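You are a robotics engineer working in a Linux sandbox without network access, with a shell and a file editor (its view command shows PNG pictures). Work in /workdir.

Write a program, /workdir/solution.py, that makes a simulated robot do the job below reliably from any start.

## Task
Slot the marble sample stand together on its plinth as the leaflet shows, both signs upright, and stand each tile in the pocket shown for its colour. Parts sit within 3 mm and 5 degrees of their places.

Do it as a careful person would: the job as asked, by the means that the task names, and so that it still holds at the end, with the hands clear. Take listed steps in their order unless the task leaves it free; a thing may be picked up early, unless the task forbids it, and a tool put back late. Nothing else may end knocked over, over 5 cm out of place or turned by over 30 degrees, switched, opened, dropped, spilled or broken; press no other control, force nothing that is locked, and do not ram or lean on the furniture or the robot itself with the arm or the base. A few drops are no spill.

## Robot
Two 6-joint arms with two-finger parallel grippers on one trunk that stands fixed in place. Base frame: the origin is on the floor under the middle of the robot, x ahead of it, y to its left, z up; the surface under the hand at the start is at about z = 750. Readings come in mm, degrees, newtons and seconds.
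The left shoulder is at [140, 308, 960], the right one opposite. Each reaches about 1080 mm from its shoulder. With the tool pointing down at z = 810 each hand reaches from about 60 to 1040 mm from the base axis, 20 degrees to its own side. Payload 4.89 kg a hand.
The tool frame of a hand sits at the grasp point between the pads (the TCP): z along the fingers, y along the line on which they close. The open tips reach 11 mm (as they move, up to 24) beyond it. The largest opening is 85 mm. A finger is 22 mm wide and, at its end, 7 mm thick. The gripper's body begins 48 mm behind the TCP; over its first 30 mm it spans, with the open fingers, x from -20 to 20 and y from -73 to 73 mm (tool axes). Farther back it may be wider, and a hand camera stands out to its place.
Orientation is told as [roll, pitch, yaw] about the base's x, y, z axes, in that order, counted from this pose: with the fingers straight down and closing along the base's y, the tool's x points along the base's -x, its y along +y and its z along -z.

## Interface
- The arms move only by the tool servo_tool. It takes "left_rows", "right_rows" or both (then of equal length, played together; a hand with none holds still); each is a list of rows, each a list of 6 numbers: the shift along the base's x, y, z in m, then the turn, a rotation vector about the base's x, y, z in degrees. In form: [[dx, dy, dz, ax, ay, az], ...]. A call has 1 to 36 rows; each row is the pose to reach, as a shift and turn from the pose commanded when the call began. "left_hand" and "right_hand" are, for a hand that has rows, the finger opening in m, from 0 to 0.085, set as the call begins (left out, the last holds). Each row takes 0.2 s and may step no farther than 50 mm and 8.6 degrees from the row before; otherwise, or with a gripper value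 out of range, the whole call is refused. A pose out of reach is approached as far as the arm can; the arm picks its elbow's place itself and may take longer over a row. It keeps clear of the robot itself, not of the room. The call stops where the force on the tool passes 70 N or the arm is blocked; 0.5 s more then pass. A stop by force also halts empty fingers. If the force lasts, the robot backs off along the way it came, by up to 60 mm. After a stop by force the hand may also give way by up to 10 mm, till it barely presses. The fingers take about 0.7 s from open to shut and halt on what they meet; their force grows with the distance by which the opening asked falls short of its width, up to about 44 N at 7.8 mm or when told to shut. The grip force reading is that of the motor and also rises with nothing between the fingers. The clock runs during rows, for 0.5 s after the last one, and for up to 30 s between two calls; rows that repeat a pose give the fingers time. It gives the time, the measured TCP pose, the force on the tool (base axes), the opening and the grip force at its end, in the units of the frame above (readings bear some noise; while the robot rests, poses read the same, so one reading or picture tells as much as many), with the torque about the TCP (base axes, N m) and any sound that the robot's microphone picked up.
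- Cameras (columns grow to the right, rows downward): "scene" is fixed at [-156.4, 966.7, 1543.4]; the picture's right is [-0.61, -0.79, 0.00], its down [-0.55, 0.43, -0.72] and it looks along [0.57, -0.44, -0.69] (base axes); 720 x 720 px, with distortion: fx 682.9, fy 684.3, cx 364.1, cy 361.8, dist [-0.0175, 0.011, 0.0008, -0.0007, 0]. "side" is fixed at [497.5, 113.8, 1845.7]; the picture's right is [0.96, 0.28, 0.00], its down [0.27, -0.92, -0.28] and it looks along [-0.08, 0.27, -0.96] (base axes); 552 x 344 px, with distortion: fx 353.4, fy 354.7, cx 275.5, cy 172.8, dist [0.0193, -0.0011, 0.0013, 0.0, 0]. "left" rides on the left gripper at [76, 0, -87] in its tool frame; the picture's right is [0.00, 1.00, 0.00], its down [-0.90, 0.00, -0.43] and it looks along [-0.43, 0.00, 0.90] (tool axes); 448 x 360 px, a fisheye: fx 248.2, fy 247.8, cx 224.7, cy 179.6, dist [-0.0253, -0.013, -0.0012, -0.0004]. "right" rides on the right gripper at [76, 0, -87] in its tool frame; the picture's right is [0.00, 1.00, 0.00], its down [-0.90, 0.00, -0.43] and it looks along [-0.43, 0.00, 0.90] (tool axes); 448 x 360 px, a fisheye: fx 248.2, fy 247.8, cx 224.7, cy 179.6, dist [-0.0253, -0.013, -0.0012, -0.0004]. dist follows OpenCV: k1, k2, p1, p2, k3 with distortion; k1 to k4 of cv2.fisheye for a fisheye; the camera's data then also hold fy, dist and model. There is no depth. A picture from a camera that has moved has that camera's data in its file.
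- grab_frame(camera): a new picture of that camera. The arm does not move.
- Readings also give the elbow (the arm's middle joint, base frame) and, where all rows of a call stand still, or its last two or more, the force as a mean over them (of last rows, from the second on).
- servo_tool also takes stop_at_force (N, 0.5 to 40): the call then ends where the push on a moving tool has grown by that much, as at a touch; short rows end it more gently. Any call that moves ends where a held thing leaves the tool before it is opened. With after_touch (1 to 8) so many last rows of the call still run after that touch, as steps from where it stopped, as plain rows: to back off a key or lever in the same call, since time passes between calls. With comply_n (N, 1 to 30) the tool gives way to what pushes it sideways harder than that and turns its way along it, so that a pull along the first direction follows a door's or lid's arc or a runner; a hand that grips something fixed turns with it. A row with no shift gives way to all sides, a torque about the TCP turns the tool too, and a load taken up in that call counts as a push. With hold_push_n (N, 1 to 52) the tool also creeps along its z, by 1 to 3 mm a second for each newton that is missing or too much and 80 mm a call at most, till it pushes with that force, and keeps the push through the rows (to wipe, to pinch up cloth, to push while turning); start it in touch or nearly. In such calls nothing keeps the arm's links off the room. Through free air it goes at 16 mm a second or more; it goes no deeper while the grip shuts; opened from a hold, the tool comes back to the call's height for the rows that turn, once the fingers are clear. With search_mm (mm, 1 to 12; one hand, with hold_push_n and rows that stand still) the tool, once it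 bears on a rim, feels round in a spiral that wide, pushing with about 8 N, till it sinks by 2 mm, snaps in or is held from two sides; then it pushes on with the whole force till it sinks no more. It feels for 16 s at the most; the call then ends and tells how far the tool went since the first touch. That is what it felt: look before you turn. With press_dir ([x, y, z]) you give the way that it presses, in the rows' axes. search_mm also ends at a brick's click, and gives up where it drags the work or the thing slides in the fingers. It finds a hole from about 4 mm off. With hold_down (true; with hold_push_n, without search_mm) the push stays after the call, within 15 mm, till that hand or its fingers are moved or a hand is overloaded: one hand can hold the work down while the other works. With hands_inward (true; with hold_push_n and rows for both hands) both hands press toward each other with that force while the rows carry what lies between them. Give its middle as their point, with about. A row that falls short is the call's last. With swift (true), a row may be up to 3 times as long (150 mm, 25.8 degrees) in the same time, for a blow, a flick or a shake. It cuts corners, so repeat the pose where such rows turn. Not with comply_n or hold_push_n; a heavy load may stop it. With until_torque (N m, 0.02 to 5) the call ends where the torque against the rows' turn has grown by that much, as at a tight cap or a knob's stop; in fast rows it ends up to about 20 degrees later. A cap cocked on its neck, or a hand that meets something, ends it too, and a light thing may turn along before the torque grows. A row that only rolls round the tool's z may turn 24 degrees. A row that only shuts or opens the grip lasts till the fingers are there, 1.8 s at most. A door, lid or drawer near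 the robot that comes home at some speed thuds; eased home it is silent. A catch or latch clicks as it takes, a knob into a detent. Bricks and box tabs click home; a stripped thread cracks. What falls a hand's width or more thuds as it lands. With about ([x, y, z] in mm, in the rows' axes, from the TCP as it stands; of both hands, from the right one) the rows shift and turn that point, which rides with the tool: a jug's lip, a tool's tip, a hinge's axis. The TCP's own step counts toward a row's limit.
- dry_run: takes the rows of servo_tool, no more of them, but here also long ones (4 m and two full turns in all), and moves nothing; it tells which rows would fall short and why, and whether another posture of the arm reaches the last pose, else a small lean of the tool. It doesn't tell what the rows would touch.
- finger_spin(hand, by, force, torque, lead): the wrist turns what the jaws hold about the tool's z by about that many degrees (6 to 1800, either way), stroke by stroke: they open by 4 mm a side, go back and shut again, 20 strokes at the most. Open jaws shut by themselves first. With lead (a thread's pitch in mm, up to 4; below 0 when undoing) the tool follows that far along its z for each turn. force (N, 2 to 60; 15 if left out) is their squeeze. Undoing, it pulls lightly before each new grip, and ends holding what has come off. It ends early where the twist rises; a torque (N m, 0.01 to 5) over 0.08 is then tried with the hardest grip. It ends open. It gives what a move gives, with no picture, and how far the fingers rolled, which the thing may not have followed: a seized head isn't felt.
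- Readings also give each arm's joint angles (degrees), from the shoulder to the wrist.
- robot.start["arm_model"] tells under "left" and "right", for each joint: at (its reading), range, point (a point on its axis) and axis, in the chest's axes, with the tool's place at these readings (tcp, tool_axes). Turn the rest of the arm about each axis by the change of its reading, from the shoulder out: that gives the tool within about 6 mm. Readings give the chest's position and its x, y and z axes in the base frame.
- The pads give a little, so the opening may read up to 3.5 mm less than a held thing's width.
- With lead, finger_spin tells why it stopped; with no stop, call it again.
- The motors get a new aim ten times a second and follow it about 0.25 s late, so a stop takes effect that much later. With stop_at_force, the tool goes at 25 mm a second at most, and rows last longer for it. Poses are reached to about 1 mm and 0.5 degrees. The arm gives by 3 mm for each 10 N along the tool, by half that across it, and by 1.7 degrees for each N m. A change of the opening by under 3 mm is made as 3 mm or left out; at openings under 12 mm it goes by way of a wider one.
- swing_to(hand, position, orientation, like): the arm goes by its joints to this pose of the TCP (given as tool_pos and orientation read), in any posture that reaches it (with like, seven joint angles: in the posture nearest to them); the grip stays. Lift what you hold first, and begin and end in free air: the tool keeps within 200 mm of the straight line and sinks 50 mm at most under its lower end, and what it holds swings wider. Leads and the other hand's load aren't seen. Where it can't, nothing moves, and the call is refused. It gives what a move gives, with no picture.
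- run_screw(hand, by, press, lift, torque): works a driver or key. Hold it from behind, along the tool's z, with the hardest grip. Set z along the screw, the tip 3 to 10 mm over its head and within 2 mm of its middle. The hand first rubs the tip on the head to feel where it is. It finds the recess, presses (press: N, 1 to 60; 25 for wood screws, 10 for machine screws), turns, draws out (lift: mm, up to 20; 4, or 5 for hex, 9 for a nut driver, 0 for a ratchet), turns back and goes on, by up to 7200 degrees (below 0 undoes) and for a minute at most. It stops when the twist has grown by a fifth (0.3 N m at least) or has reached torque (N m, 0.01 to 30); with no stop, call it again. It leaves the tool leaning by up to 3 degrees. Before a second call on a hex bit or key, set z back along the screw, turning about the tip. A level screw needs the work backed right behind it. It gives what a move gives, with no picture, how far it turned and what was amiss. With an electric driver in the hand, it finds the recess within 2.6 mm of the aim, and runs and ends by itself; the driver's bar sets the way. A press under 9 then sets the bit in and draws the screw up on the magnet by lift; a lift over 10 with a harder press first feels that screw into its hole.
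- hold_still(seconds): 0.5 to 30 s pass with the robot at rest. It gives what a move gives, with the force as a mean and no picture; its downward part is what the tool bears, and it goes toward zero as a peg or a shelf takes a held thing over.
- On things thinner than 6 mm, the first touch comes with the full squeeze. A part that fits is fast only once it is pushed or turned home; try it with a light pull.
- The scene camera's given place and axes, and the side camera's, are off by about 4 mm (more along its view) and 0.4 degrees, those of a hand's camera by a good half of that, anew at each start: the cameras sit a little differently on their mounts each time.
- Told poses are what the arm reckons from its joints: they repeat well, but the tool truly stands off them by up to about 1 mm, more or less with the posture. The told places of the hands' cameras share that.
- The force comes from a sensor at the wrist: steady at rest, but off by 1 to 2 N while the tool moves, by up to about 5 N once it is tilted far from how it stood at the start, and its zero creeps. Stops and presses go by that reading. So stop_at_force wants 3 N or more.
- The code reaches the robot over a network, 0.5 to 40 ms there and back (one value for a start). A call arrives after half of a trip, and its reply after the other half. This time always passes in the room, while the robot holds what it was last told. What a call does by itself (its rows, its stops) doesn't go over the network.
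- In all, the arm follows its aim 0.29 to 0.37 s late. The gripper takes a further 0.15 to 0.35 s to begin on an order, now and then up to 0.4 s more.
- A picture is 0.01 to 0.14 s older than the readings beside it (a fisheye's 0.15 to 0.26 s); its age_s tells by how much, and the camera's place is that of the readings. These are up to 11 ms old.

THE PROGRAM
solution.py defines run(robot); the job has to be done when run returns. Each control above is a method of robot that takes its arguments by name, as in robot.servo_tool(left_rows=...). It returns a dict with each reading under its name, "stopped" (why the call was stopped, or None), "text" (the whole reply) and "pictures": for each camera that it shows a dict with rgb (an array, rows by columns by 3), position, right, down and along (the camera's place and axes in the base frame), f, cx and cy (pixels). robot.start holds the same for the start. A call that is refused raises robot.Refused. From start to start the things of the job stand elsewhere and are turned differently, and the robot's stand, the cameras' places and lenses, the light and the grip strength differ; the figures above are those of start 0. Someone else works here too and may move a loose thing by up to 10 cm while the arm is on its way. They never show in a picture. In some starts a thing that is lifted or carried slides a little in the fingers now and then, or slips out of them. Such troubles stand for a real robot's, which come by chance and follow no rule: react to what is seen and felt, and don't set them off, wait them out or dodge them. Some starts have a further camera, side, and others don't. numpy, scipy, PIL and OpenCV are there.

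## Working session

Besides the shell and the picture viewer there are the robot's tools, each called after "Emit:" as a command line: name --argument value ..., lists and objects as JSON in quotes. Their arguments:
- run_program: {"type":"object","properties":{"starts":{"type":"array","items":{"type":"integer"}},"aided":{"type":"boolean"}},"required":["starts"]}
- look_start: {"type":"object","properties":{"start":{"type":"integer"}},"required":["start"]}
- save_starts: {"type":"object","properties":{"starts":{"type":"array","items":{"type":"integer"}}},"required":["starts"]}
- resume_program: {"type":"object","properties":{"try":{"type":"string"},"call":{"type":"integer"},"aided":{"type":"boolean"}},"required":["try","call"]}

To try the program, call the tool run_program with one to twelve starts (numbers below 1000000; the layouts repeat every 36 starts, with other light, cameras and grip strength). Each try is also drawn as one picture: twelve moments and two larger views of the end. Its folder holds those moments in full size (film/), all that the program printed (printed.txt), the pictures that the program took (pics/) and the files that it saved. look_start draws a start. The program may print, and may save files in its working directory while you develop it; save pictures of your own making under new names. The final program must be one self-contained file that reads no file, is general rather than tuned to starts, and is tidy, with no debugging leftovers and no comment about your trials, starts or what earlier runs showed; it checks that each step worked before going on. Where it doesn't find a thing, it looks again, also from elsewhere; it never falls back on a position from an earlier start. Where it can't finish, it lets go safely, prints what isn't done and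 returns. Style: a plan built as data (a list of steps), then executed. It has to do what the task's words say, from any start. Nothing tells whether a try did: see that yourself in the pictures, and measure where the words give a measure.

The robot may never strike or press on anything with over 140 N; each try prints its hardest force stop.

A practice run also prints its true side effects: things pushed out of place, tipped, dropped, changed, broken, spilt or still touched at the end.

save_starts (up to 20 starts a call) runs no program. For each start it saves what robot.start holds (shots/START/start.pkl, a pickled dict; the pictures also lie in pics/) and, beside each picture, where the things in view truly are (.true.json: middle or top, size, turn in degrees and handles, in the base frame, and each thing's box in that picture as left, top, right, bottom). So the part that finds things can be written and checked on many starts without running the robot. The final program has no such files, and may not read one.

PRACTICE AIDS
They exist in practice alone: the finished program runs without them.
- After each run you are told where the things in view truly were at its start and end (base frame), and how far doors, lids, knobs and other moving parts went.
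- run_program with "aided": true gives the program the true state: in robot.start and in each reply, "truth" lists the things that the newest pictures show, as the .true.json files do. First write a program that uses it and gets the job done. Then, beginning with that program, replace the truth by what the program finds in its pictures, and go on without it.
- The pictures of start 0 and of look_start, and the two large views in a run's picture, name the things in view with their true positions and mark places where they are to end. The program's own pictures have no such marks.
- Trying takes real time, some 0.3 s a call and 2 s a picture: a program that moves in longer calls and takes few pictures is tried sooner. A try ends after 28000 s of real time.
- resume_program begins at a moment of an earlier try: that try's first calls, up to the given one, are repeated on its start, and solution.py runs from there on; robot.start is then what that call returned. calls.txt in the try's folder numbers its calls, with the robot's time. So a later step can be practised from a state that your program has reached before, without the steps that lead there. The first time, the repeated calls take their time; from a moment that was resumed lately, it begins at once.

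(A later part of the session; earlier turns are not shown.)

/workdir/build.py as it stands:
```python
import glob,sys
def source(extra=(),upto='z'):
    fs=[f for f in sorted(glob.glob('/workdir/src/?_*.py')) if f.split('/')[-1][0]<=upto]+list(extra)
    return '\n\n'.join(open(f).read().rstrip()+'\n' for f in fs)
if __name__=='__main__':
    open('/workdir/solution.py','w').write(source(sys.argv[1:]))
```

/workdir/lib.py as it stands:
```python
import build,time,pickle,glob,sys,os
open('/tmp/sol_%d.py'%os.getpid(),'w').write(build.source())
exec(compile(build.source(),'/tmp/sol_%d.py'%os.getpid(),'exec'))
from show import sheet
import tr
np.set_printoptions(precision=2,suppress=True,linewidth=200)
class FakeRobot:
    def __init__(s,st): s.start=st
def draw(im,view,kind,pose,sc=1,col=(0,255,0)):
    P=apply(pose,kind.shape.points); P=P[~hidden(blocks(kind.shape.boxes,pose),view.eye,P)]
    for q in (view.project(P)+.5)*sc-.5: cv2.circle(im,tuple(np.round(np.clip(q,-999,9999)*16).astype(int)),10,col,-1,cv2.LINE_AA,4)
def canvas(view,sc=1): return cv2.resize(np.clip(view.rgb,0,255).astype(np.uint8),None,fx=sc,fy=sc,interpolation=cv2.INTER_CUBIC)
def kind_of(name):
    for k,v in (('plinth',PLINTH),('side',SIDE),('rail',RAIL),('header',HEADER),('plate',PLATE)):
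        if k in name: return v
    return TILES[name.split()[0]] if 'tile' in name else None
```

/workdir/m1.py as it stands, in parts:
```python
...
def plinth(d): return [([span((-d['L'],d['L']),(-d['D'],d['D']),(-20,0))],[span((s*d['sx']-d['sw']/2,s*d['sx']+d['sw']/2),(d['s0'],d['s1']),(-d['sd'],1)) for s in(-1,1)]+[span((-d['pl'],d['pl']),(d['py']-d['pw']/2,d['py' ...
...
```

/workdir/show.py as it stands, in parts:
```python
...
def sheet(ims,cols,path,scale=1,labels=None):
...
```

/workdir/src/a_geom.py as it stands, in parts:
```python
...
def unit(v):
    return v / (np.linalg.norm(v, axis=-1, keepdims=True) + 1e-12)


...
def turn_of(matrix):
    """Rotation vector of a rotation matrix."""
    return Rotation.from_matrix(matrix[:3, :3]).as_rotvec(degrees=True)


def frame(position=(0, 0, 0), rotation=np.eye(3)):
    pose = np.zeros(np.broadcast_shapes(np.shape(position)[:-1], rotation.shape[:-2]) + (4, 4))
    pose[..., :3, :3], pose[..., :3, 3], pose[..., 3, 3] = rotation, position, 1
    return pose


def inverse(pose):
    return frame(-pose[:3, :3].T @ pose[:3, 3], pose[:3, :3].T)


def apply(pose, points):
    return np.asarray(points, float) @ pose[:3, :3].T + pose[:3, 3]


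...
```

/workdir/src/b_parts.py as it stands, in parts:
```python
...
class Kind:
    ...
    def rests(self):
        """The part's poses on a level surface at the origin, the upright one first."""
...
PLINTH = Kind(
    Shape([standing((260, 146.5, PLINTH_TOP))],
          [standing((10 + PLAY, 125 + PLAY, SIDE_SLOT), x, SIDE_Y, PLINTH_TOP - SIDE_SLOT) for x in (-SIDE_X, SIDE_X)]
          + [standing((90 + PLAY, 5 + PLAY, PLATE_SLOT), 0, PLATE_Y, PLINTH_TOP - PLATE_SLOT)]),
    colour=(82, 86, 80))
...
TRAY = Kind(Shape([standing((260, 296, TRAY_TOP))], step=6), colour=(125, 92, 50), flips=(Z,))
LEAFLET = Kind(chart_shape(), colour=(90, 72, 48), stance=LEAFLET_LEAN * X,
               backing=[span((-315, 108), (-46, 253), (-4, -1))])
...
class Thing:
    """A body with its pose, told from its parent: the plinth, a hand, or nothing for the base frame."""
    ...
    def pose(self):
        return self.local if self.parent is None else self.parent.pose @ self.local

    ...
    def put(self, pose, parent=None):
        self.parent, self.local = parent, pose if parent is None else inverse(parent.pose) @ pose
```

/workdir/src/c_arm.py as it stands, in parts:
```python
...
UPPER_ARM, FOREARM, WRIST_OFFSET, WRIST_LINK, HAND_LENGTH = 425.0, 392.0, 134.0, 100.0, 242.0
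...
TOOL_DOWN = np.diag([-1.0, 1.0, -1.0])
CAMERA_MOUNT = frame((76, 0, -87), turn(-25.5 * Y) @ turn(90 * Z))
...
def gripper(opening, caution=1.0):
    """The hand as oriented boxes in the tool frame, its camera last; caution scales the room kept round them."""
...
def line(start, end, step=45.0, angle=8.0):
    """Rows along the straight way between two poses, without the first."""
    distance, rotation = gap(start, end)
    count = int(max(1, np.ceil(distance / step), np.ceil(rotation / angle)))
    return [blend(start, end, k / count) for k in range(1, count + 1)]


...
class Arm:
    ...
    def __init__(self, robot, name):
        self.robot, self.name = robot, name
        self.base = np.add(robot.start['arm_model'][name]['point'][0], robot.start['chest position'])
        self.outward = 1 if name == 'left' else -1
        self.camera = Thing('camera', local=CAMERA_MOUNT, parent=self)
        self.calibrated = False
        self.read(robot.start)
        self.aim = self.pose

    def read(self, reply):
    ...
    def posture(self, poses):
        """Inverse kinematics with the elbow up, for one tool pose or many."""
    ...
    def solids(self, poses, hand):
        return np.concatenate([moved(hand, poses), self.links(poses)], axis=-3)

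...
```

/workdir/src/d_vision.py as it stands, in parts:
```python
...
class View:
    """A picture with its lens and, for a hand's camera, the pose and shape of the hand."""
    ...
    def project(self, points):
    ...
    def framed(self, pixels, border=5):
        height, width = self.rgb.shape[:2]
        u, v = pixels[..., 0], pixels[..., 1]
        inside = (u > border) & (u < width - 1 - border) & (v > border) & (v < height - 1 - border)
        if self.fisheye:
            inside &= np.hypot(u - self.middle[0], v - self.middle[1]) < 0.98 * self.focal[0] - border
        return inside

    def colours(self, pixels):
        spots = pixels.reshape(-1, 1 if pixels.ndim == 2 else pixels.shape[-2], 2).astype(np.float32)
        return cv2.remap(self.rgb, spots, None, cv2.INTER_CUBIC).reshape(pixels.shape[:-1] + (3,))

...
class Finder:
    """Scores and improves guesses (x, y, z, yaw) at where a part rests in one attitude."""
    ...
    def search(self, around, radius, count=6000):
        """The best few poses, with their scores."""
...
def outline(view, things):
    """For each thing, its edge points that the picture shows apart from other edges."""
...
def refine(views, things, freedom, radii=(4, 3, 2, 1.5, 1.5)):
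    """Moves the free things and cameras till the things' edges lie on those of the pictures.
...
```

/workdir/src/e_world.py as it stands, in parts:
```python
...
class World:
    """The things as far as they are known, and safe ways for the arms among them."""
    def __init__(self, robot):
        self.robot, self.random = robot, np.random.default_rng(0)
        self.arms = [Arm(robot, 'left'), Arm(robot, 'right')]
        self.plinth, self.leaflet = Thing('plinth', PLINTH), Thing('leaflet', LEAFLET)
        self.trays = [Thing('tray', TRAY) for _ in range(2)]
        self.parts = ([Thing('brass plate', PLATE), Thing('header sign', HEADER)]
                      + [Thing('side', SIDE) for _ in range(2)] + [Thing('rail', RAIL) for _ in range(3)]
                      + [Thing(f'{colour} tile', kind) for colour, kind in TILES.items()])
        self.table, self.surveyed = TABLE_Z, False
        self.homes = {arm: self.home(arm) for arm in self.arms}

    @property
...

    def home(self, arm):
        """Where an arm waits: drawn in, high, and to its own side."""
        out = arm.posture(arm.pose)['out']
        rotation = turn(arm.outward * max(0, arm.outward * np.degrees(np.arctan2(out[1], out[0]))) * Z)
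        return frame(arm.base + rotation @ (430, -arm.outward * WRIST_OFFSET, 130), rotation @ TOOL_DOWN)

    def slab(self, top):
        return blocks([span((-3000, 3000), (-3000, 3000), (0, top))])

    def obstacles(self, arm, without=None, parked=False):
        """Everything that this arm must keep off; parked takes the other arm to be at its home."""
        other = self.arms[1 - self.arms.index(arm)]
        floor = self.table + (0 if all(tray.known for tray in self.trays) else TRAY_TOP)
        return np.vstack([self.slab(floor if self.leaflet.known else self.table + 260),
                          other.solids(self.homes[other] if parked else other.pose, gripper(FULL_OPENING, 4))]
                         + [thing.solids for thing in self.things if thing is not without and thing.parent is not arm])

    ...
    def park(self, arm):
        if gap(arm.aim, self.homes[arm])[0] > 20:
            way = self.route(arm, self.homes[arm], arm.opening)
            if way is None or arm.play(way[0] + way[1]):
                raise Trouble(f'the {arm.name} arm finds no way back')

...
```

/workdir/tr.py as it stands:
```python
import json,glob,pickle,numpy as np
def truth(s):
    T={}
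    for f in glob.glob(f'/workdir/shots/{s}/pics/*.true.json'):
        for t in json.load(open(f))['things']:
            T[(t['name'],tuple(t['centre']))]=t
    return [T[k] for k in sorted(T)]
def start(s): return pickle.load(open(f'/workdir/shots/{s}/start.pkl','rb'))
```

View /workdir/runs/008_start11/film.png

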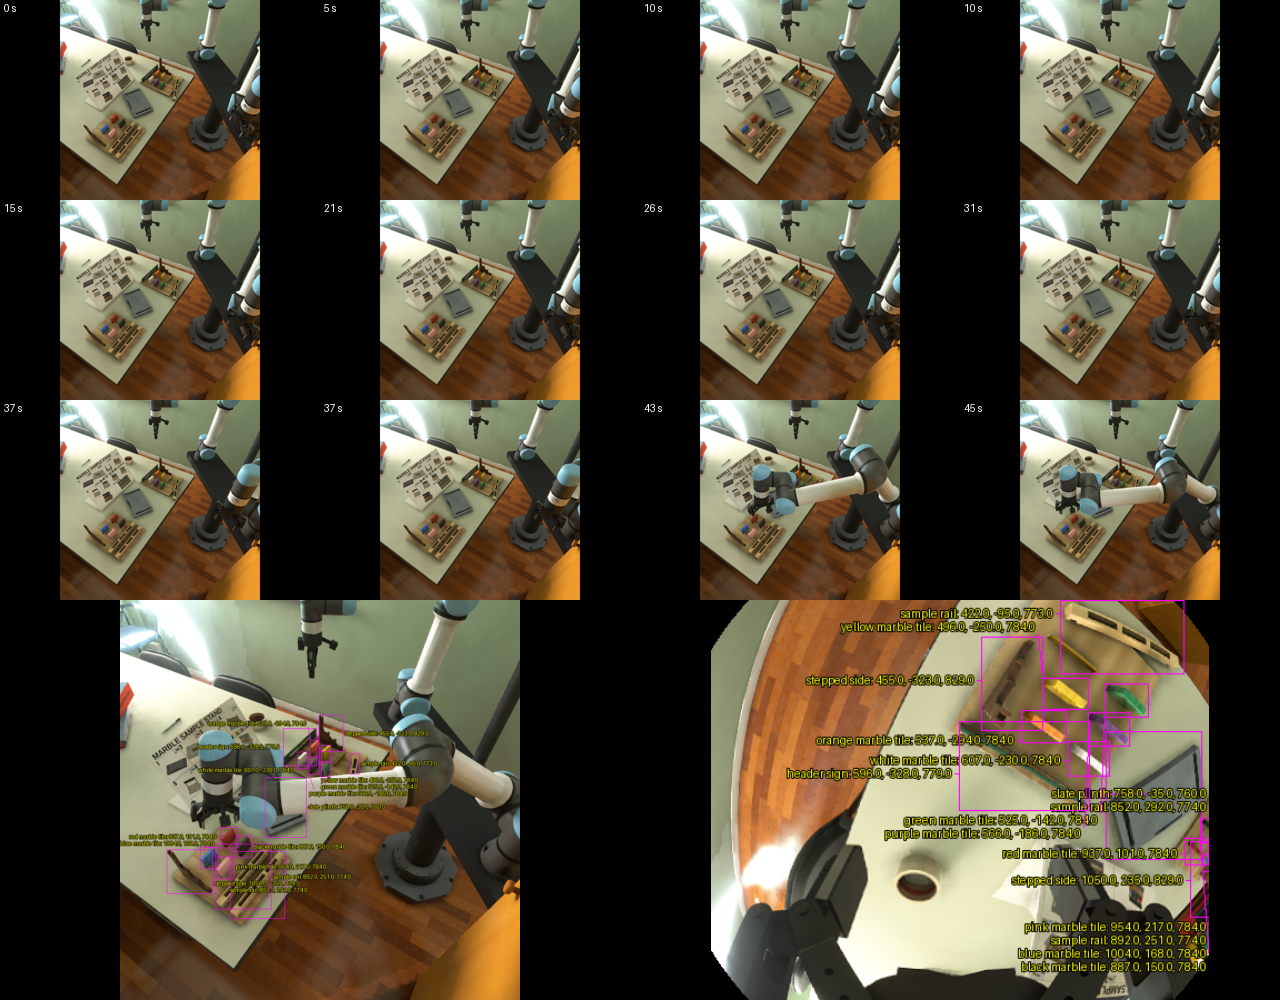

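```bash
cd /workdir && cat > /tmp/a.py <<'E'
from lib import *
for s in range(36):
    st=tr.start(s); w=World(FakeRobot(st)); t=[t for t in tr.truth(s) if 'plinth' in t['name']][0]
    o=f"{s:2d} pl{np.array(t['centre'][:2]).astype(int)} "
    for a in w.arms:
        p=a.posture(a.pose); h=a.posture(w.homes[a])
        o+=f"| tool{a.pose[:3,3].astype(int)} elb{np.array(st[a.name+'_elbow']).astype(int)} az{np.degrees(np.arctan2(p['out'][1],p['out'][0])):.0f} ahead{p['ahead']:.0f} "
    print(o)
E
python /tmp/a.py 2>&1 || (cp /tmp/a.py ./_a.py && python _a.py)
```

```text
 0 pl[522 461] | tool[ 432  520 1065] elb[ -39  340 1366] az36 ahead261 | tool[ 560   10 1086] elb[ 192 -339 1356] az29 ahead546 
 1 pl[ 750 -103] | tool[ 600  139 1098] elb[ 158  386 1372] az-15 ahead494 | tool[ 617 -438 1099] elb[ 112 -427 1381] az-16 ahead441 
 2 pl[647 391] | tool[ 439  445 1017] elb[ -46  364 1368] az24 ahead257 | tool[ 471   48 1087] elb[ 152 -344 1368] az36 ahead509 
 3 pl[513 389] | tool[ 307  779 1065] elb[  47  349 1379] az73 ahead316 | tool[ 384   53 1086] elb[ 106 -368 1379] az42 ahead459 
 4 pl[458 555] | tool[ 206  921 1004] elb[  67  457 1382] az89 ahead405 | tool[ 469   64 1063] elb[ 160 -332 1364] az38 ahead520 
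 5 pl[772 -10] | tool[ 304  499 1082] elb[-110  210 1288] az50 ahead119 | tool[ 565 -321 1020] elb[  84 -415 1383] az-4 ahead397 
 6 pl[598 443] | tool[ 394  531 1079] elb[ -60  306 1351] az41 ahead226 | tool[ 559   23 1076] elb[ 198 -331 1351] az30 ahead554 
 7 pl[560 402] | tool[ 462  522 1053] elb[ -13  364 1374] az33 ahead293 | tool[ 560   15 1031] elb[ 201 -332 1351] az29 ahead550 
 8 pl[495 451] | tool[ 389  512 1056] elb[ -71  305 1348] az39 ahead215 | tool[ 557   51 1045] elb[ 212 -316 1343] az32 ahead572 
 9 pl[ 734 -104] | tool[ 555   77 1022] elb[ 158  373 1370] az-22 ahead487 | tool[ 565 -434 1059] elb[  66 -415 1385] az-17 ahead389 
10 pl[507 501] | tool[ 373  528 1098] elb[ -74  286 1340] az43 ahead203 | tool[ 467   79 1014] elb[ 173 -319 1357] az39 ahead531 
11 pl[758 -35] | tool[ 314  483 1054] elb[-124  227 1291] az45 ahead125 | tool[ 576 -435 1066] elb[  76 -416 1384] az-17 ahead399 
12 pl[ 757 -107] | tool[ 553   82 1060] elb[ 148  378 1374] az-21 ahead483 | tool[ 459 -418 1075] elb[ -44 -375 1370] az-19 ahead275 
13 pl[741 -97] | tool[ 559   31 1081] elb[ 173  357 1365] az-26 ahead519 | tool[ 477 -375 1073] elb[ -26 -394 1375] az-13 ahead298 
14 pl[495 460] | tool[ 378  507 1048] elb[ -80  295 1342] az39 ahead201 | tool[ 464   93 1040] elb[ 174 -315 1355] az40 ahead539 
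15 pl[453 443] | tool[ 207  916 1046] elb[  68  440 1384] az88 ahead401 | tool[ 560   23 1009] elb[ 208 -327 1347] az30 ahead555 
16 pl[766  34] | tool[ 648  287 1015] elb[ 172  412 1370] az0 ahead488 | tool[ 547 -229 1068] elb[  80 -411 1384] az7 ahead406 
17 pl[508 505] | tool[ 377  460 1010] elb[ -97  313 1340] az32 ahead191 | tool[470  61 991] elb[ 172 -325 1359] az37 ahead517 
18 pl[452 453] | tool[ 349  900 1082] elb[  83  472 1381] az73 ahead445 | tool[ 473   34 1099] elb[ 145 -352 1371] az35 ahead500 
19 pl[613 409] | tool[ 442  512 1013] elb[ -24  356 1372] az34 ahead269 | tool[ 471   51 1015] elb[ 164 -333 1363] az37 ahead512 
20 pl[781 -70] | tool[ 321  466 1113] elb[-132  247 1297] az40 ahead129 | tool[ 507 -428 1087] elb[   4 -394 1381] az-18 ahead327 
21 pl[790  -5] | tool[ 650  224 1010] elb[ 190  400 1364] az-6 ahead507 | tool[ 505 -242 1081] elb[  33 -416 1384] az6 ahead360 
22 pl[490 362] | tool[ 157  797 1038] elb[  78  306 1369] az96 ahead267 | tool[ 560    0 1062] elb[ 190 -342 1356] az28 ahead540 
23 pl[812 -56] | tool[ 307  487 1038] elb[-123  217 1285] az47 ahead119 | tool[ 681 -425 1079] elb[ 176 -439 1368] az-13 ahead507 
24 pl[754  60] | tool[ 506  239 1068] elb[  36  415 1384] az-6 ahead363 | tool[ 531 -177 1060] elb[  86 -406 1384] az13 ahead413 
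25 pl[440 543] | tool[ 207  921 1022] elb[  67  451 1383] az88 ahead406 | tool[ 471   50 1003] elb[ 165 -333 1362] az36 ahead511 
26 pl[502 494] | tool[ 430  482 1082] elb[ -56  343 1360] az30 ahead251 | tool[ 557   49 1049] elb[ 211 -317 1344] az32 ahead571 
27 pl[445 603] | tool[ 207  916 1079] elb[  67  432 1385] az88 ahead401 | tool[ 556   62 1037] elb[ 217 -310 1339] az33 ahead580 
28 pl[574 442] | tool[ 346  494 1069] elb[-105  262 1317] az42 ahead164 | tool[ 467   75 1069] elb[ 164 -328 1361] az39 ahead528 
29 pl[579 449] | tool[ 160  800 1013] elb[  76  316 1372] az95 ahead269 | tool[ 556   67 1049] elb[ 217 -307 1338] az33 ahead582 
30 pl[759 -67] | tool[ 539  152 1000] elb[ 121  396 1379] az-15 ahead433 | tool[ 554 -386 1053] elb[  57 -412 1385] az-12 ahead377 
31 pl[499 482] | tool[ 420  448 1092] elb[ -76  345 1354] az26 ahead236 | tool[ 559    2 1080] elb[ 188 -342 1357] az28 ahead540 
32 pl[441 452] | tool[ 398  529 1095] elb[ -59  310 1353] az40 ahead229 | tool[ 559   22 1053] elb[ 200 -331 1351] az30 ahead553 
33 pl[514 494] | tool[ 350  891 1044] elb[  83  472 1381] az72 ahead437 | tool[ 560    0 1035] elb[ 193 -341 1356] az28 ahead539 
34 pl[612 355] | tool[ 502  553 1056] elb[  30  391 1383] az34 ahead342 | tool[ 595  -47 1020] elb[ 201 -352 1355] az23 ahead538 
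35 pl[469 500] | tool[ 208  913 1056] elb[  67  434 1385] az88 ahead398 | tool[ 559   21 1041] elb[ 201 -330 1351] az30 ahead553 
```

```bash
cd /workdir && ls runs/008_start11 runs/008_start11/film; python - <<'E'
import cv2,glob
from show import sheet
import tr
ims=[tr.start(s)['pictures']['scene']['rgb'] for s in (11,20,1,16,30,0)]
sheet(ims,3,'v/a.png',0.72,labels=[11,20,1,16,30,0])
E
```

```text
runs/008_start11:
calls.txt
film
film.png
pics
printed.txt
solution.py
survey.pkl

runs/008_start11/film:
00_0s.png
01_5s.png
02_10s.png
03_10s.png
04_15s.png
05_21s.png
06_26s.png
07_31s.png
08_37s.png
09_37s.png
10_43s.png
11_45s.png
```

View /workdir/v/a.png

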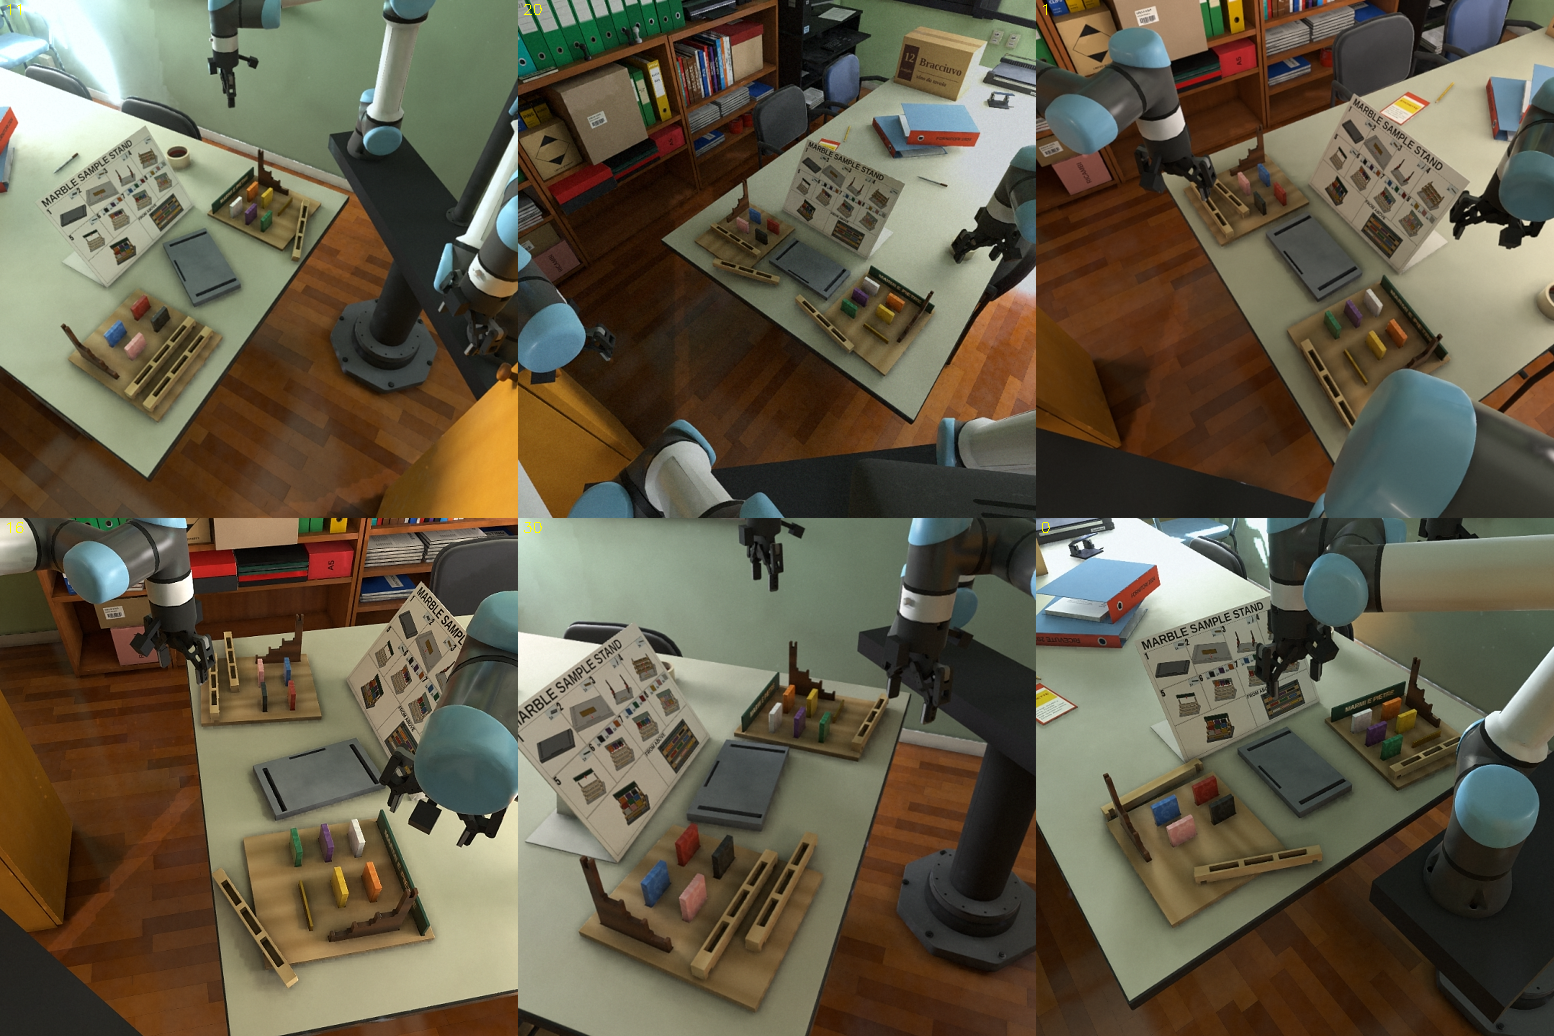

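```bash
cd /workdir && cat > _a.py <<'E'
from lib import *
# floor plan from scene pictures, in the room's frame (from tray tiles)
def room(s):
    T={t['name']:np.array(t['centre'],float) for t in tr.truth(s)}
    a,b=T['red marble tile'],T['white marble tile']; ex=unit((b-a)*(1,1,0)); ey=np.cross(Z,ex)
    return frame((a+b)/2*(1,1,0),np.array([ex,ey,Z]).T)
ims=[]
for s in (16,1,20,11,30,0):
    st=tr.start(s); v=View(st['pictures']['scene'])
    xs=np.arange(1800,-900,-6.); ys=np.arange(1500,-1500,-6.)
    P=np.stack(np.broadcast_arrays(xs[:,None],ys[None],0.),-1); px=v.project(P)
    im=np.clip(v.colours(px)*v.framed(px)[...,None]*1.5,0,255).astype(np.uint8).copy()
    for x in range(-500,1800,500):
        for y in range(-1000,1500,500): cv2.drawMarker(im,(int((1500-y)/6),int((1800-x)/6)),(0,255,255) if (x,y)!=(0,0) else (255,0,0),0,8)
    for a in (308,-308): cv2.circle(im,(int((1500-a)/6),int((1800-140)/6)),8,(255,255,255),1)
    ims.append(im)
sheet(ims,3,'v/a.png',labels=(16,1,20,11,30,0))
for s in range(36):
    try: F=room(s); I=inverse(F); print(s,apply(I,(140,308,0))[:2].round(),apply(I,(140,-308,0))[:2].round(),round(turn_of(F)[2]))
    except KeyError: pass
E
python _a.py
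```

```text
0 [ 169. -395.] [ 784. -357.] -94
1 [ 126. -755.] [ 569. -328.] -134
2 [  82. -501.] [ 698. -511.] -89
3 [  99. -399.] [ 714. -375.] -92
4 [ 254. -356.] [ 870. -341.] -91
5 [ 181. -711.] [ 645. -306.] -131
6 [ 131. -456.] [ 747. -472.] -88
7 [  77. -426.] [ 693. -425.] -90
8 [ 156. -405.] [ 772. -386.] -92
9 [ 115. -751.] [ 562. -327.] -133
10 [ 203. -393.] [ 819. -376.] -92
11 [ 182. -711.] [ 619. -276.] -135
12 [ 143. -763.] [ 579. -329.] -135
13 [ 200. -742.] [ 596. -270.] -140
14 [ 156. -395.] [ 772. -373.] -92
15 [ 120. -350.] [ 736. -380.] -87
16 [ 226. -665.] [ 696. -267.] -130
17 [ 189. -408.] [ 805. -403.] -91
18 [ 207. -351.] [ 823. -326.] -92
19 [ 110. -509.] [ 726. -484.] -92
20 [ 206. -764.] [ 629. -316.] -137
21 [ 275. -699.] [ 685. -239.] -138
22 [ 110. -405.] [ 726. -382.] -92
23 [ 207. -759.] [ 657. -338.] -133
24 [ 312. -641.] [ 731. -190.] -137
25 [ 226. -359.] [ 841. -376.] -88
26 [ 221. -398.] [ 836. -358.] -94
27 [ 275. -334.] [ 889. -284.] -95
28 [ 109. -440.] [ 724. -472.] -87
29 [ 154. -433.] [ 770. -409.] -92
30 [ 183. -705.] [ 615. -266.] -135
31 [ 175. -401.] [ 790. -428.] -88
32 [ 120. -351.] [ 735. -384.] -87
33 [ 180. -398.] [ 796. -403.] -89
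34 [ 111. -506.] [ 726. -460.] -94
35 [ 202. -353.] [ 818. -331.] -92
```

View /workdir/v/a.png

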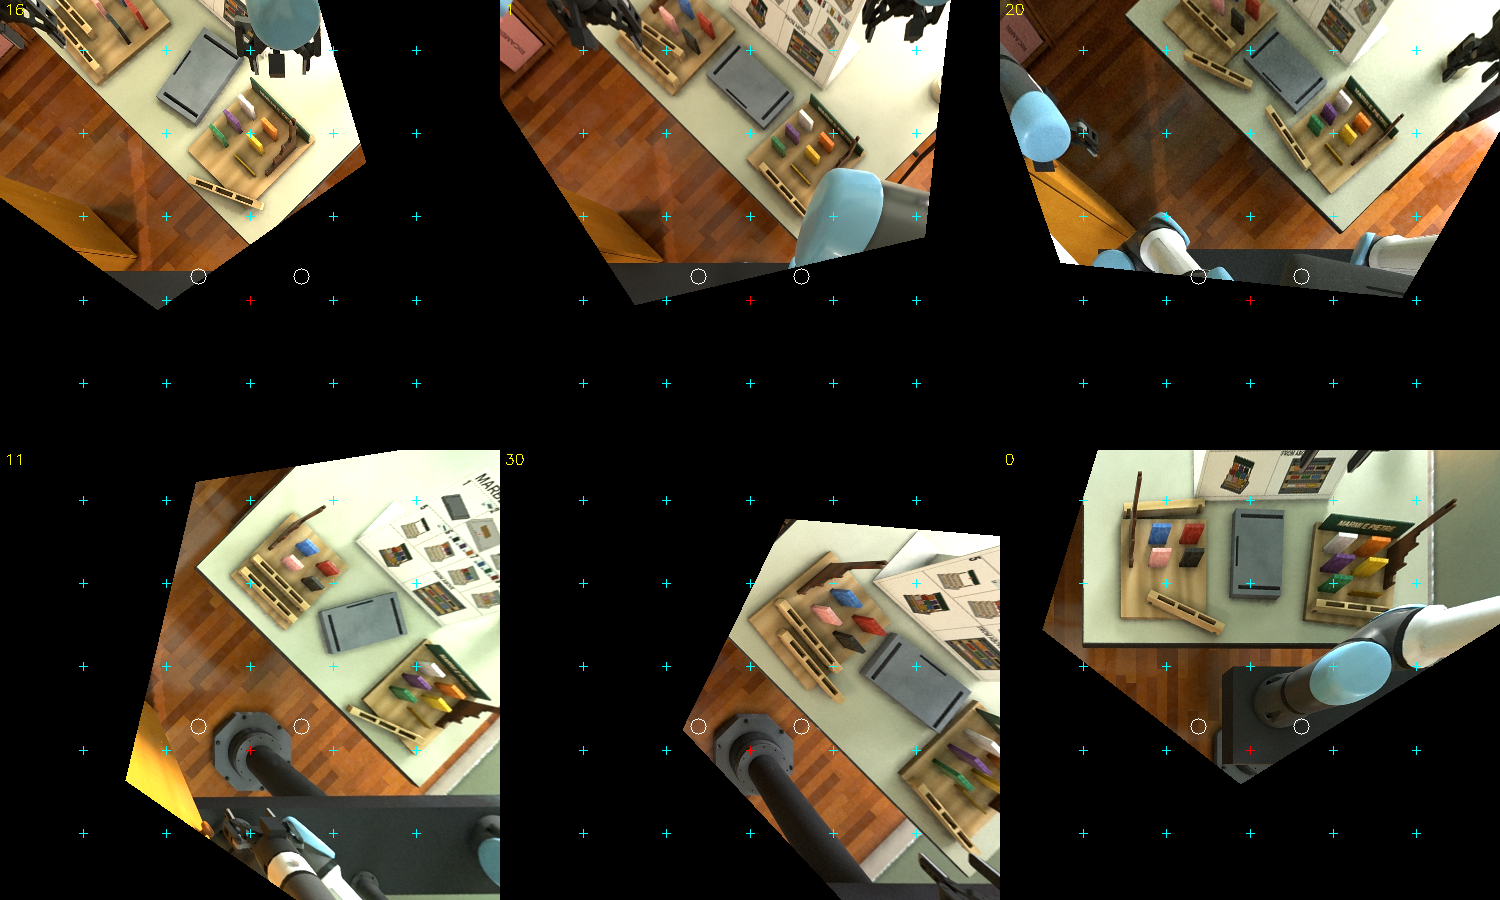

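```bash
cd /workdir && cat > _a.py <<'E'
from lib import *
for s in (1,16,11):
    st=tr.start(s); w=World(FakeRobot(st))
    for a in w.arms:
        p=a.posture(a.pose); print(a.name,a.base,a.base+p['elbow'],st[a.name+'_elbow'],a.base+p['knuckle'],a.pose[:3,3])
print(np.array(st['arm_model']['left']['point']))
ims=[]
for s in (0,16,1):
    st=tr.start(s); w=World(FakeRobot(st)); v=View(st['pictures']['scene']); im=canvas(v)
    for a in w.arms:
        for b in a.solids(a.pose,gripper(85,0)):
            C=np.array([b[0]+(np.array(sg)*b[4])@b[1:4] for sg in itertools.product((-1,1),repeat=3)]); px=v.project(C)
            if ((C-v.eye)@v.pose[:3,2]).min()<100: continue
            for i in range(8):
                for k in (1,2,4):
                    if i&k==0: cv2.line(im,tuple(px[i].astype(int)),tuple(px[i|k].astype(int)),(255,255,0),1)
    ims.append(im)
sheet(ims,3,'v/a.png',.7)
E
python _a.py
```

```text
left [ 60.2 420.  959.8] [ 159.96  393.69 1372.09] [158.0, 386.8, 1372.0] [ 503.58  164.5  1340.23] [ 600.7  139.  1098.4]
right [  60.2 -420.   959.8] [ 109.65 -434.04 1381.68] [112.1, -427.0, 1381.9] [ 521.4 -411.6 1341.9] [ 617.6 -438.9 1099.9]
left [ 60.  420.1 959.9] [ 172.26  420.33 1369.81] [172.0, 412.8, 1370.0] [ 548.1  287.1 1257.5] [ 648.1  287.3 1015.5]
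right [  60.  -419.9  959.9] [  81.28 -417.46 1384.36] [80.1, -411.0, 1384.0] [ 448.55 -240.49 1310.8 ] [ 547.9 -229.1 1068.8]
left [ 60.  419.8 959.9] [-129.65  231.69 1290.47] [-124.8, 227.1, 1291.1] [ 243.    412.58 1296.4 ] [ 314.   483.  1054.4]
right [  60.  -420.2  959.9] [  73.56 -424.29 1384.66] [76.1, -416.9, 1384.9] [ 480.36 -406.96 1308.25] [ 576.1 -435.4 1066.2]
[[  60.   420.     0. ]
 [ 157.1  322.     0. ]
 [ 157.1  322.     0. ]
 [-124.8  227.   330.6]
 [ 153.6  502.9  336.4]
 [ 243.   412.7  336.4]
 [ 314.1  483.1  236.4]]
```

View /workdir/v/a.png

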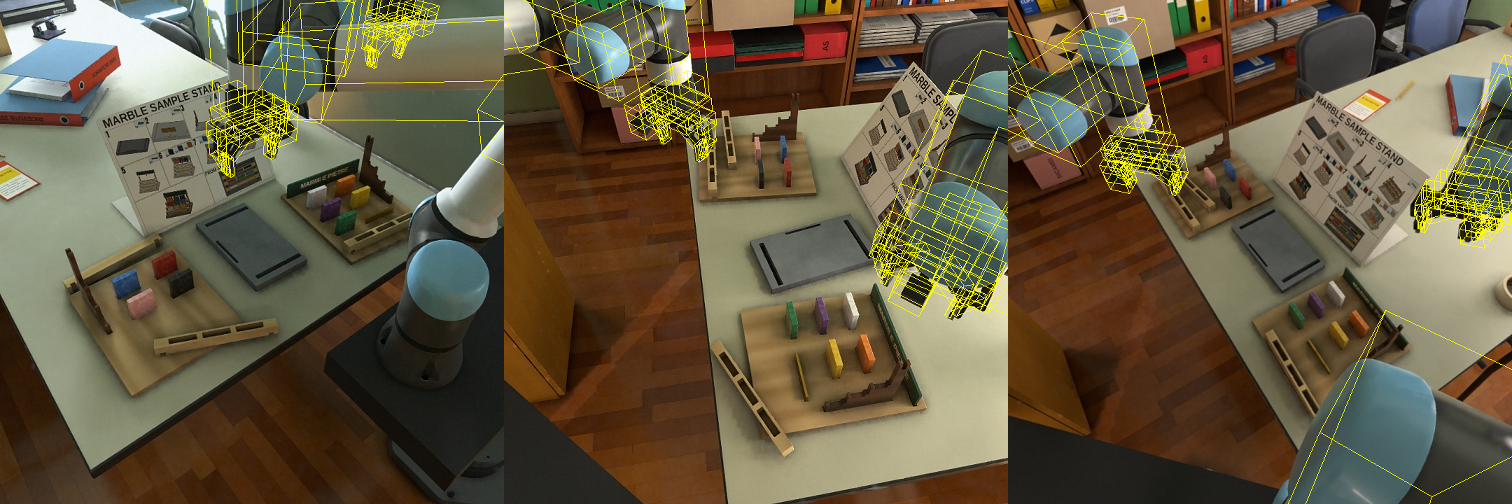

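```bash
cd /workdir && python - <<'E'
import re
s=open('src/e_world.py').read()
a=s.index('    def home(self, arm):'); b=s.index('    def slab(')
s=s[:a]+s[b:]
s=s.replace("        self.homes = {arm: self.home(arm) for arm in self.arms}\n","")
s=s.replace("self.homes[other]","other.home").replace("self.homes[arm]","arm.home")
open('src/e_world.py','w').write(s)
s=open('src/c_arm.py').read()
s=s.replace("        self.camera = Thing('camera', local=CAMERA_MOUNT, parent=self)\n","        self.home = frame(self.base + (400, -self.outward * WRIST_OFFSET, 140), TOOL_DOWN)\n        self.camera = Thing('camera', local=CAMERA_MOUNT, parent=self)\n")
open('src/c_arm.py','w').write(s)
E
cat > _a.py <<'E'
from lib import *
ims=[];lab=[]
for s in (0,1):
    st,pics=pickle.load(open(f'runs/008_start{s}/survey.pkl','rb'))
    for h,T,o,p,tag in pics: ims.append(p['rgb']); lab.append(f'{s} {h} {tag}')
print(len(ims))
sheet(ims[:20],4,'v/a.png',.85,lab)
E
python _a.py
```

```text
17
```

View /workdir/v/a.png

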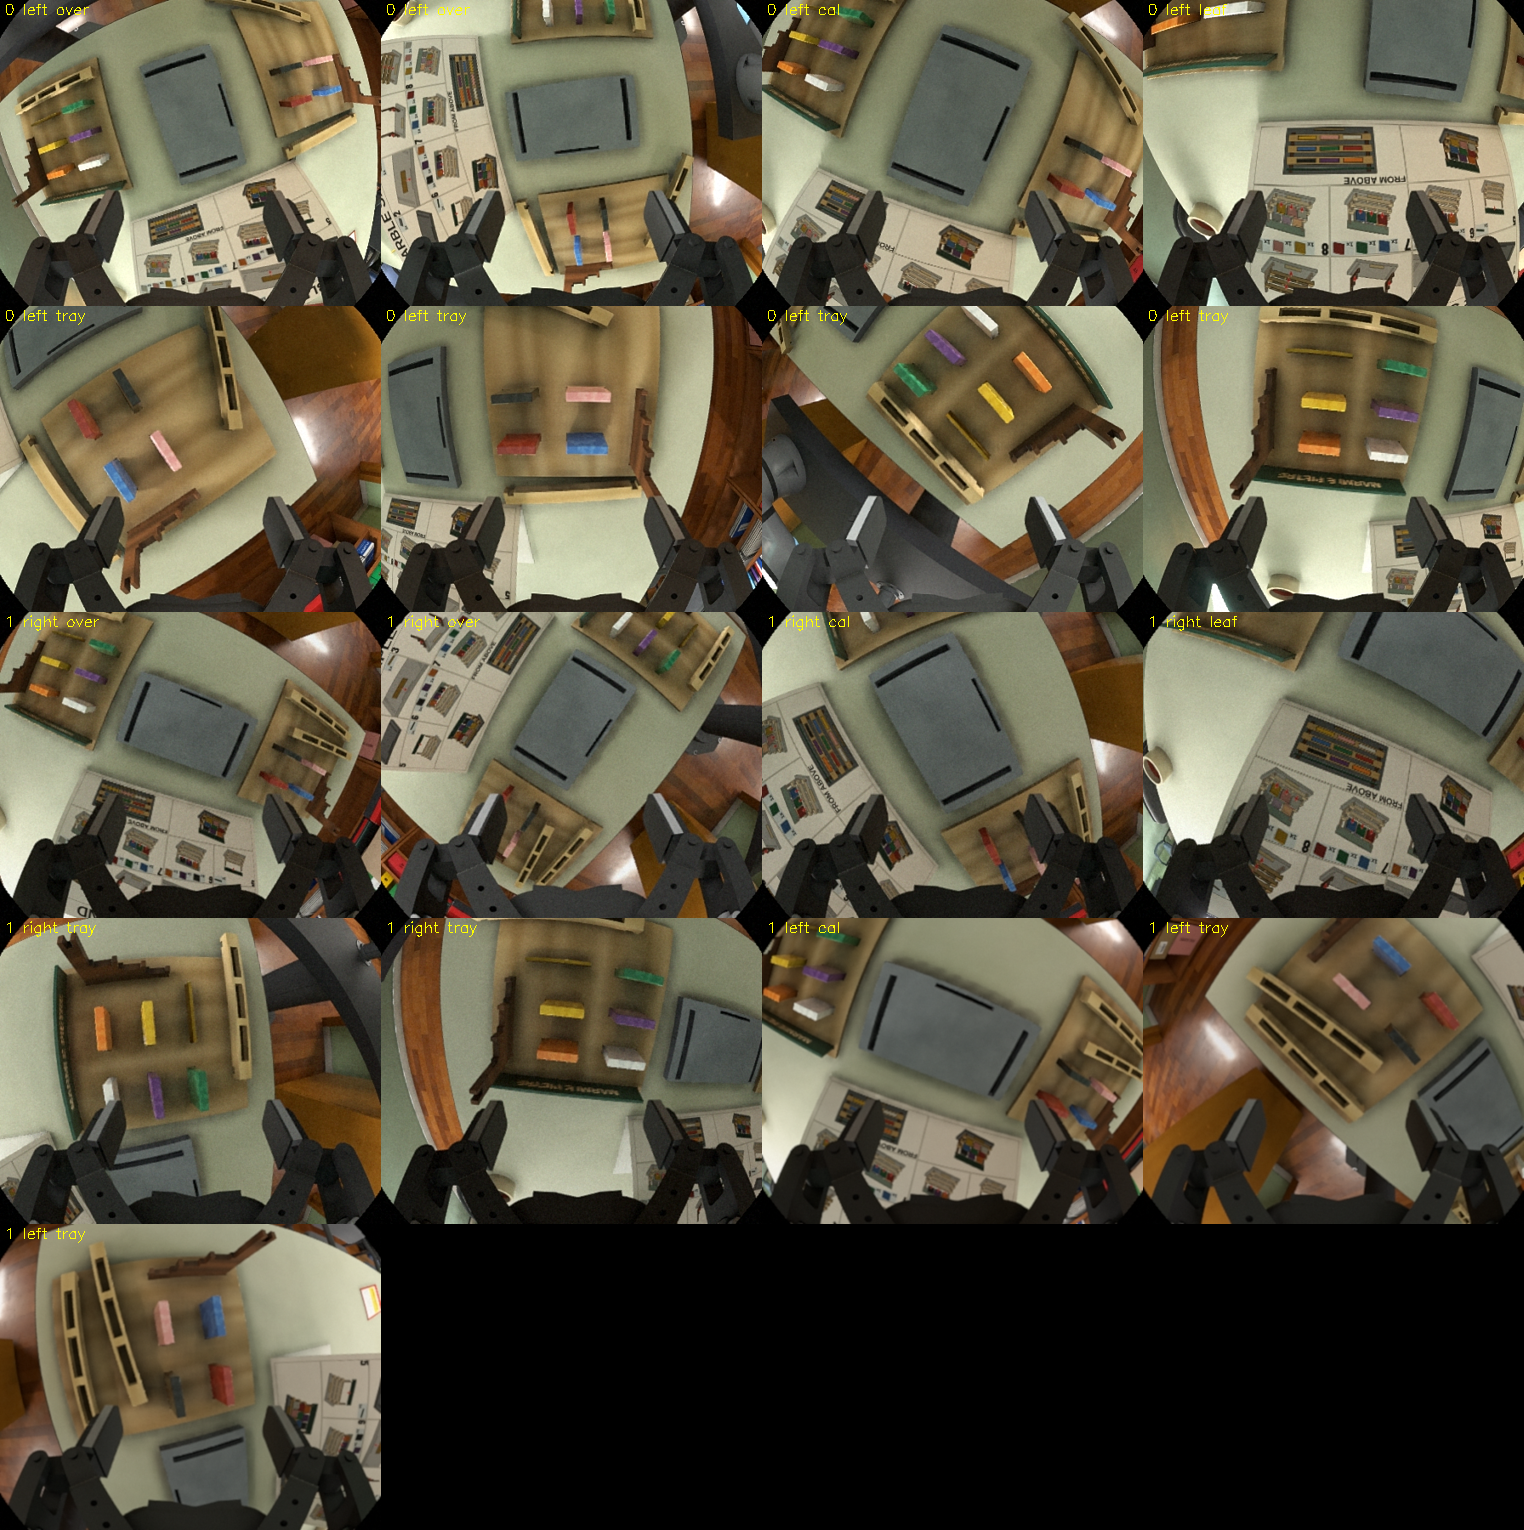

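```bash
cd /workdir && cat >> lib.py <<'E'
def load_survey(s,run='008'):
    st,pics=pickle.load(open(f'runs/{run}_start{s}/survey.pkl','rb')); w=World(FakeRobot(st)); V=[]
    for h,T,o,p,tag in pics:
        a=w.arms[h=='right']; a.pose=T; a.opening=o; v=View(p,a); v.tag=tag; v.hand=h; V.append(v)
    return w,V
def show_all(views,things,path='v/a.png',sc=1.6,cols=2):
    ims=[]
    for v in views:
        im=canvas(v,sc)
        for t,ch in outline(v,things).items():
            for q in (v.project(apply(t.pose,t.kind.shape.points[ch]))+.5)*sc-.5: cv2.circle(im,tuple(np.round(q*16).astype(int)),9,(0,255,255),-1,cv2.LINE_AA,4)
        ims.append(im)
    sheet(ims,cols,path)
E
cat > _a.py <<'E'
from lib import *
for s in (0,1,2,3,6,16,27,30):
    w,V=load_survey(s); t0=time.time()
    ov=[v for v in V if v.tag in('over','cal')]
    r=sorted(Finder(PLINTH,PLINTH.rests[0],ov,[750.],w.random).search(np.array([500,200,0]),1000),key=lambda x:-x[0])
    w.plinth.put(r[0][1]); tt=[t for t in tr.truth(s) if 'plinth' in t['name']][0]
    free={w.plinth:np.array([5,5,1,.1,.1,3])}
    for a in w.arms: free[a.camera]=np.array([2.5,2.5,2.5,.25,.25,.25])
    q=refine(V,[w.plinth],free)
    print(s,[round(x[0],2) for x in r[:3]],'plinth',w.plinth.centre-tt['centre'],(turn_of(w.plinth.pose)[2]-tt['yaw']+180)%360-180,np.array(q[w.plinth]),[ (a.camera.local[:3,3]-CAMERA_MOUNT[:3,3],turn_of(a.camera.local@inverse(CAMERA_MOUNT))) for a in w.arms],round(time.time()-t0,1))
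    c=w.plinth.centre
    r=sorted(Finder(LEAFLET,LEAFLET.rests[0],ov,[763.],w.random).search(c,400),key=lambda x:-x[0]); print('  leaf',[(round(x[0],2),x[1][:3,3].round(),round(turn_of(x[1]@inverse(LEAFLET.rests[0]))[2])) for x in r[:3]])
    r=sorted(Finder(TRAY,TRAY.rests[0],ov,[750.],w.random).search(c,600),key=lambda x:-x[0]); print('  tray',[(round(x[0],2),x[1][:3,3].round(),round(turn_of(x[1])[2])) for x in r[:4]])
E
python _a.py 2>&1 | sed 's/array//g; s/np.float64//g'
```

```text
0 [(0.41), (0.36), (0.28)] plinth [0.71 0.45 0.68] 0.014169595118431744 [   0.8  6030.82] [(([ 1.07, -0.49,  2.98]), ([ 0.09, -0.02, -0.03])), (([0., 0., 0.]), ([0., 0., 0.]))] 0.7
  leaf [((0.55), ([463., 601., 793.]), 180), ((0.55), ([448., 602., 791.]), 178), ((0.55), ([490., 602., 789.]), 179)]
  tray [((0.43), ([480., 744., 753.]), 90), ((0.41), ([479., 744., 753.]), -90), ((0.38), ([348., 747., 749.]), -90), ((0.38), ([412., 747., 749.]), 90)]
1 [(0.47), (0.38), (0.35)] plinth [-0.21 -0.35 -0.85] -0.02295428666781163 [   0.8  6464.46] [(([-2.47,  0.26,  1.4 ]), ([ 0.12, -0.2 , -0.08])), (([-0.24, -1.12, -0.33]), ([ 0.1 , -0.3 ,  0.23]))] 0.9
  leaf [((0.59), ([820.,  35., 789.]), 136), ((0.58), ([828.,  27., 789.]), 136), ((0.58), ([843.,  12., 789.]), 136)]
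  tray [((0.41), ([ 518., -286.,  752.]), -137), ((0.4), ([926., 135., 751.]), -134), ((0.39), ([ 503., -272.,  747.]), 43), ((0.39), ([944., 144., 749.]), 136)]
2 [(0.48), (0.39), (0.31)] plinth [-0.11 -0.51  0.62] -0.40032916849133926 [   0.77 5115.09] [(([-0.97, -1.59,  0.04]), ([-0.07,  0.02, -0.17])), (([0., 0., 0.]), ([0., 0., 0.]))] 0.6
  leaf [((0.57), ([537., 248., 791.]), 0), ((0.55), ([523., 248., 792.]), 0), ((0.55), ([548., 249., 791.]), -1)]
  tray [((0.44), ([576., 104., 751.]), -90), ((0.42), ([577., 103., 748.]), 90), ((0.39), ([579., 710., 753.]), 178), ((0.39), ([568., 104., 750.]), 90)]
3 [(0.48), (0.45), (0.34)] plinth [ 0.75  0.13 -0.55] 0.3861851109761574 [   0.78 6396.79] [(([-2.27,  1.97, -2.95]), ([ 0.02,  0.02, -0.11])), (([-0.77, -0.09, -0.49]), ([-0.04,  0.01, -0.07]))] 0.8
  leaf [((0.47), ([344., 222., 794.]), -76), ((0.45), ([417., 677., 795.]), -100), ((0.44), ([476., 541., 789.]), 170)]
  tray [((0.34), ([481., 685., 751.]), 83), ((0.33), ([481., 686., 751.]), -97), ((0.32), ([422., 692., 752.]), -97), ((0.32), ([423., 695., 747.]), 82)]
6 [(0.4), (0.34), (0.24)] plinth [-0.11  0.18 -0.71] 0.004089023690994509 [   0.78 4966.31] [(([-0.17, -2.15, -0.4 ]), ([-0.25, -0.24, -0.03])), (([0., 0., 0.]), ([0., 0., 0.]))] 0.6
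  leaf [((0.57), ([335., 408., 793.]), -91), ((0.57), ([336., 423., 794.]), -90), ((0.56), ([334., 399., 792.]), -91)]
  tray [((0.43), ([530., 154., 749.]), -91), ((0.42), ([521., 761., 748.]), 81), ((0.41), ([521., 761., 748.]), -99), ((0.41), ([532., 153., 747.]), 89)]
16 [(0.44), (0.34), (0.28)] plinth [-0.91 -1.01 -2.56] -0.13473945156798095 [   0.79 6865.15] [(([ 2.25, -0.75, -1.77]), ([0.13, 0.04, 0.03])), (([-2.74,  0.05,  4.65]), ([-0.07,  0.06,  0.02]))] 0.8
  leaf [((0.52), ([826., 361., 790.]), -139), ((0.51), ([823., 355., 795.]), -139), ((0.48), ([818., 380., 795.]), -139)]
  tray [((0.41), ([ 552., -121.,  749.]), 44), ((0.4), ([ 554., -122.,  753.]), -135), ((0.39), ([ 538., -107.,  747.]), 45), ((0.38), ([943., 324., 747.]), 40)]
27 [(0.42), (0.34), (0.34)] plinth [ 0.25  0.14 -1.93] -0.10567762558216032 [   0.64 5942.56] [(([ 0.18, -0.39, -3.05]), ([ 0.14, -0.09,  0.09])), (([0., 0., 0.]), ([0., 0., 0.]))] 0.6
  leaf [((0.58), ([421., 409., 791.]), 0), ((0.58), ([451., 408., 789.]), 0), ((0.57), ([407., 408., 790.]), -1)]
  tray [((0.4), ([430., 843., 749.]), -88), ((0.38), ([430., 842., 749.]), 92), ((0.37), ([407., 244., 749.]), -1), ((0.36), ([430., 243., 747.]), 179)]
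30 [(0.4), (0.34), (0.3)] plinth [-0.59  0.31  0.23] -0.15264114994971578 [   0.77 7062.86] [(([-0.94,  2.65, -0.17]), ([-0.  , -0.02,  0.22])), (([-3.4 , -0.78,  0.8 ]), ([-0.35, -0.11,  0.03]))] 0.8
  leaf [((0.59), ([787., 202., 789.]), -141), ((0.59), ([780., 192., 793.]), -139), ((0.58), ([796., 206., 793.]), -140)]
  tray [((0.38), ([ 491., -234.,  753.]), -47), ((0.38), ([ 492., -211.,  750.]), 44), ((0.37), ([ 504., -223.,  750.]), 44), ((0.37), ([ 492., -212.,  747.]), -136)]
```

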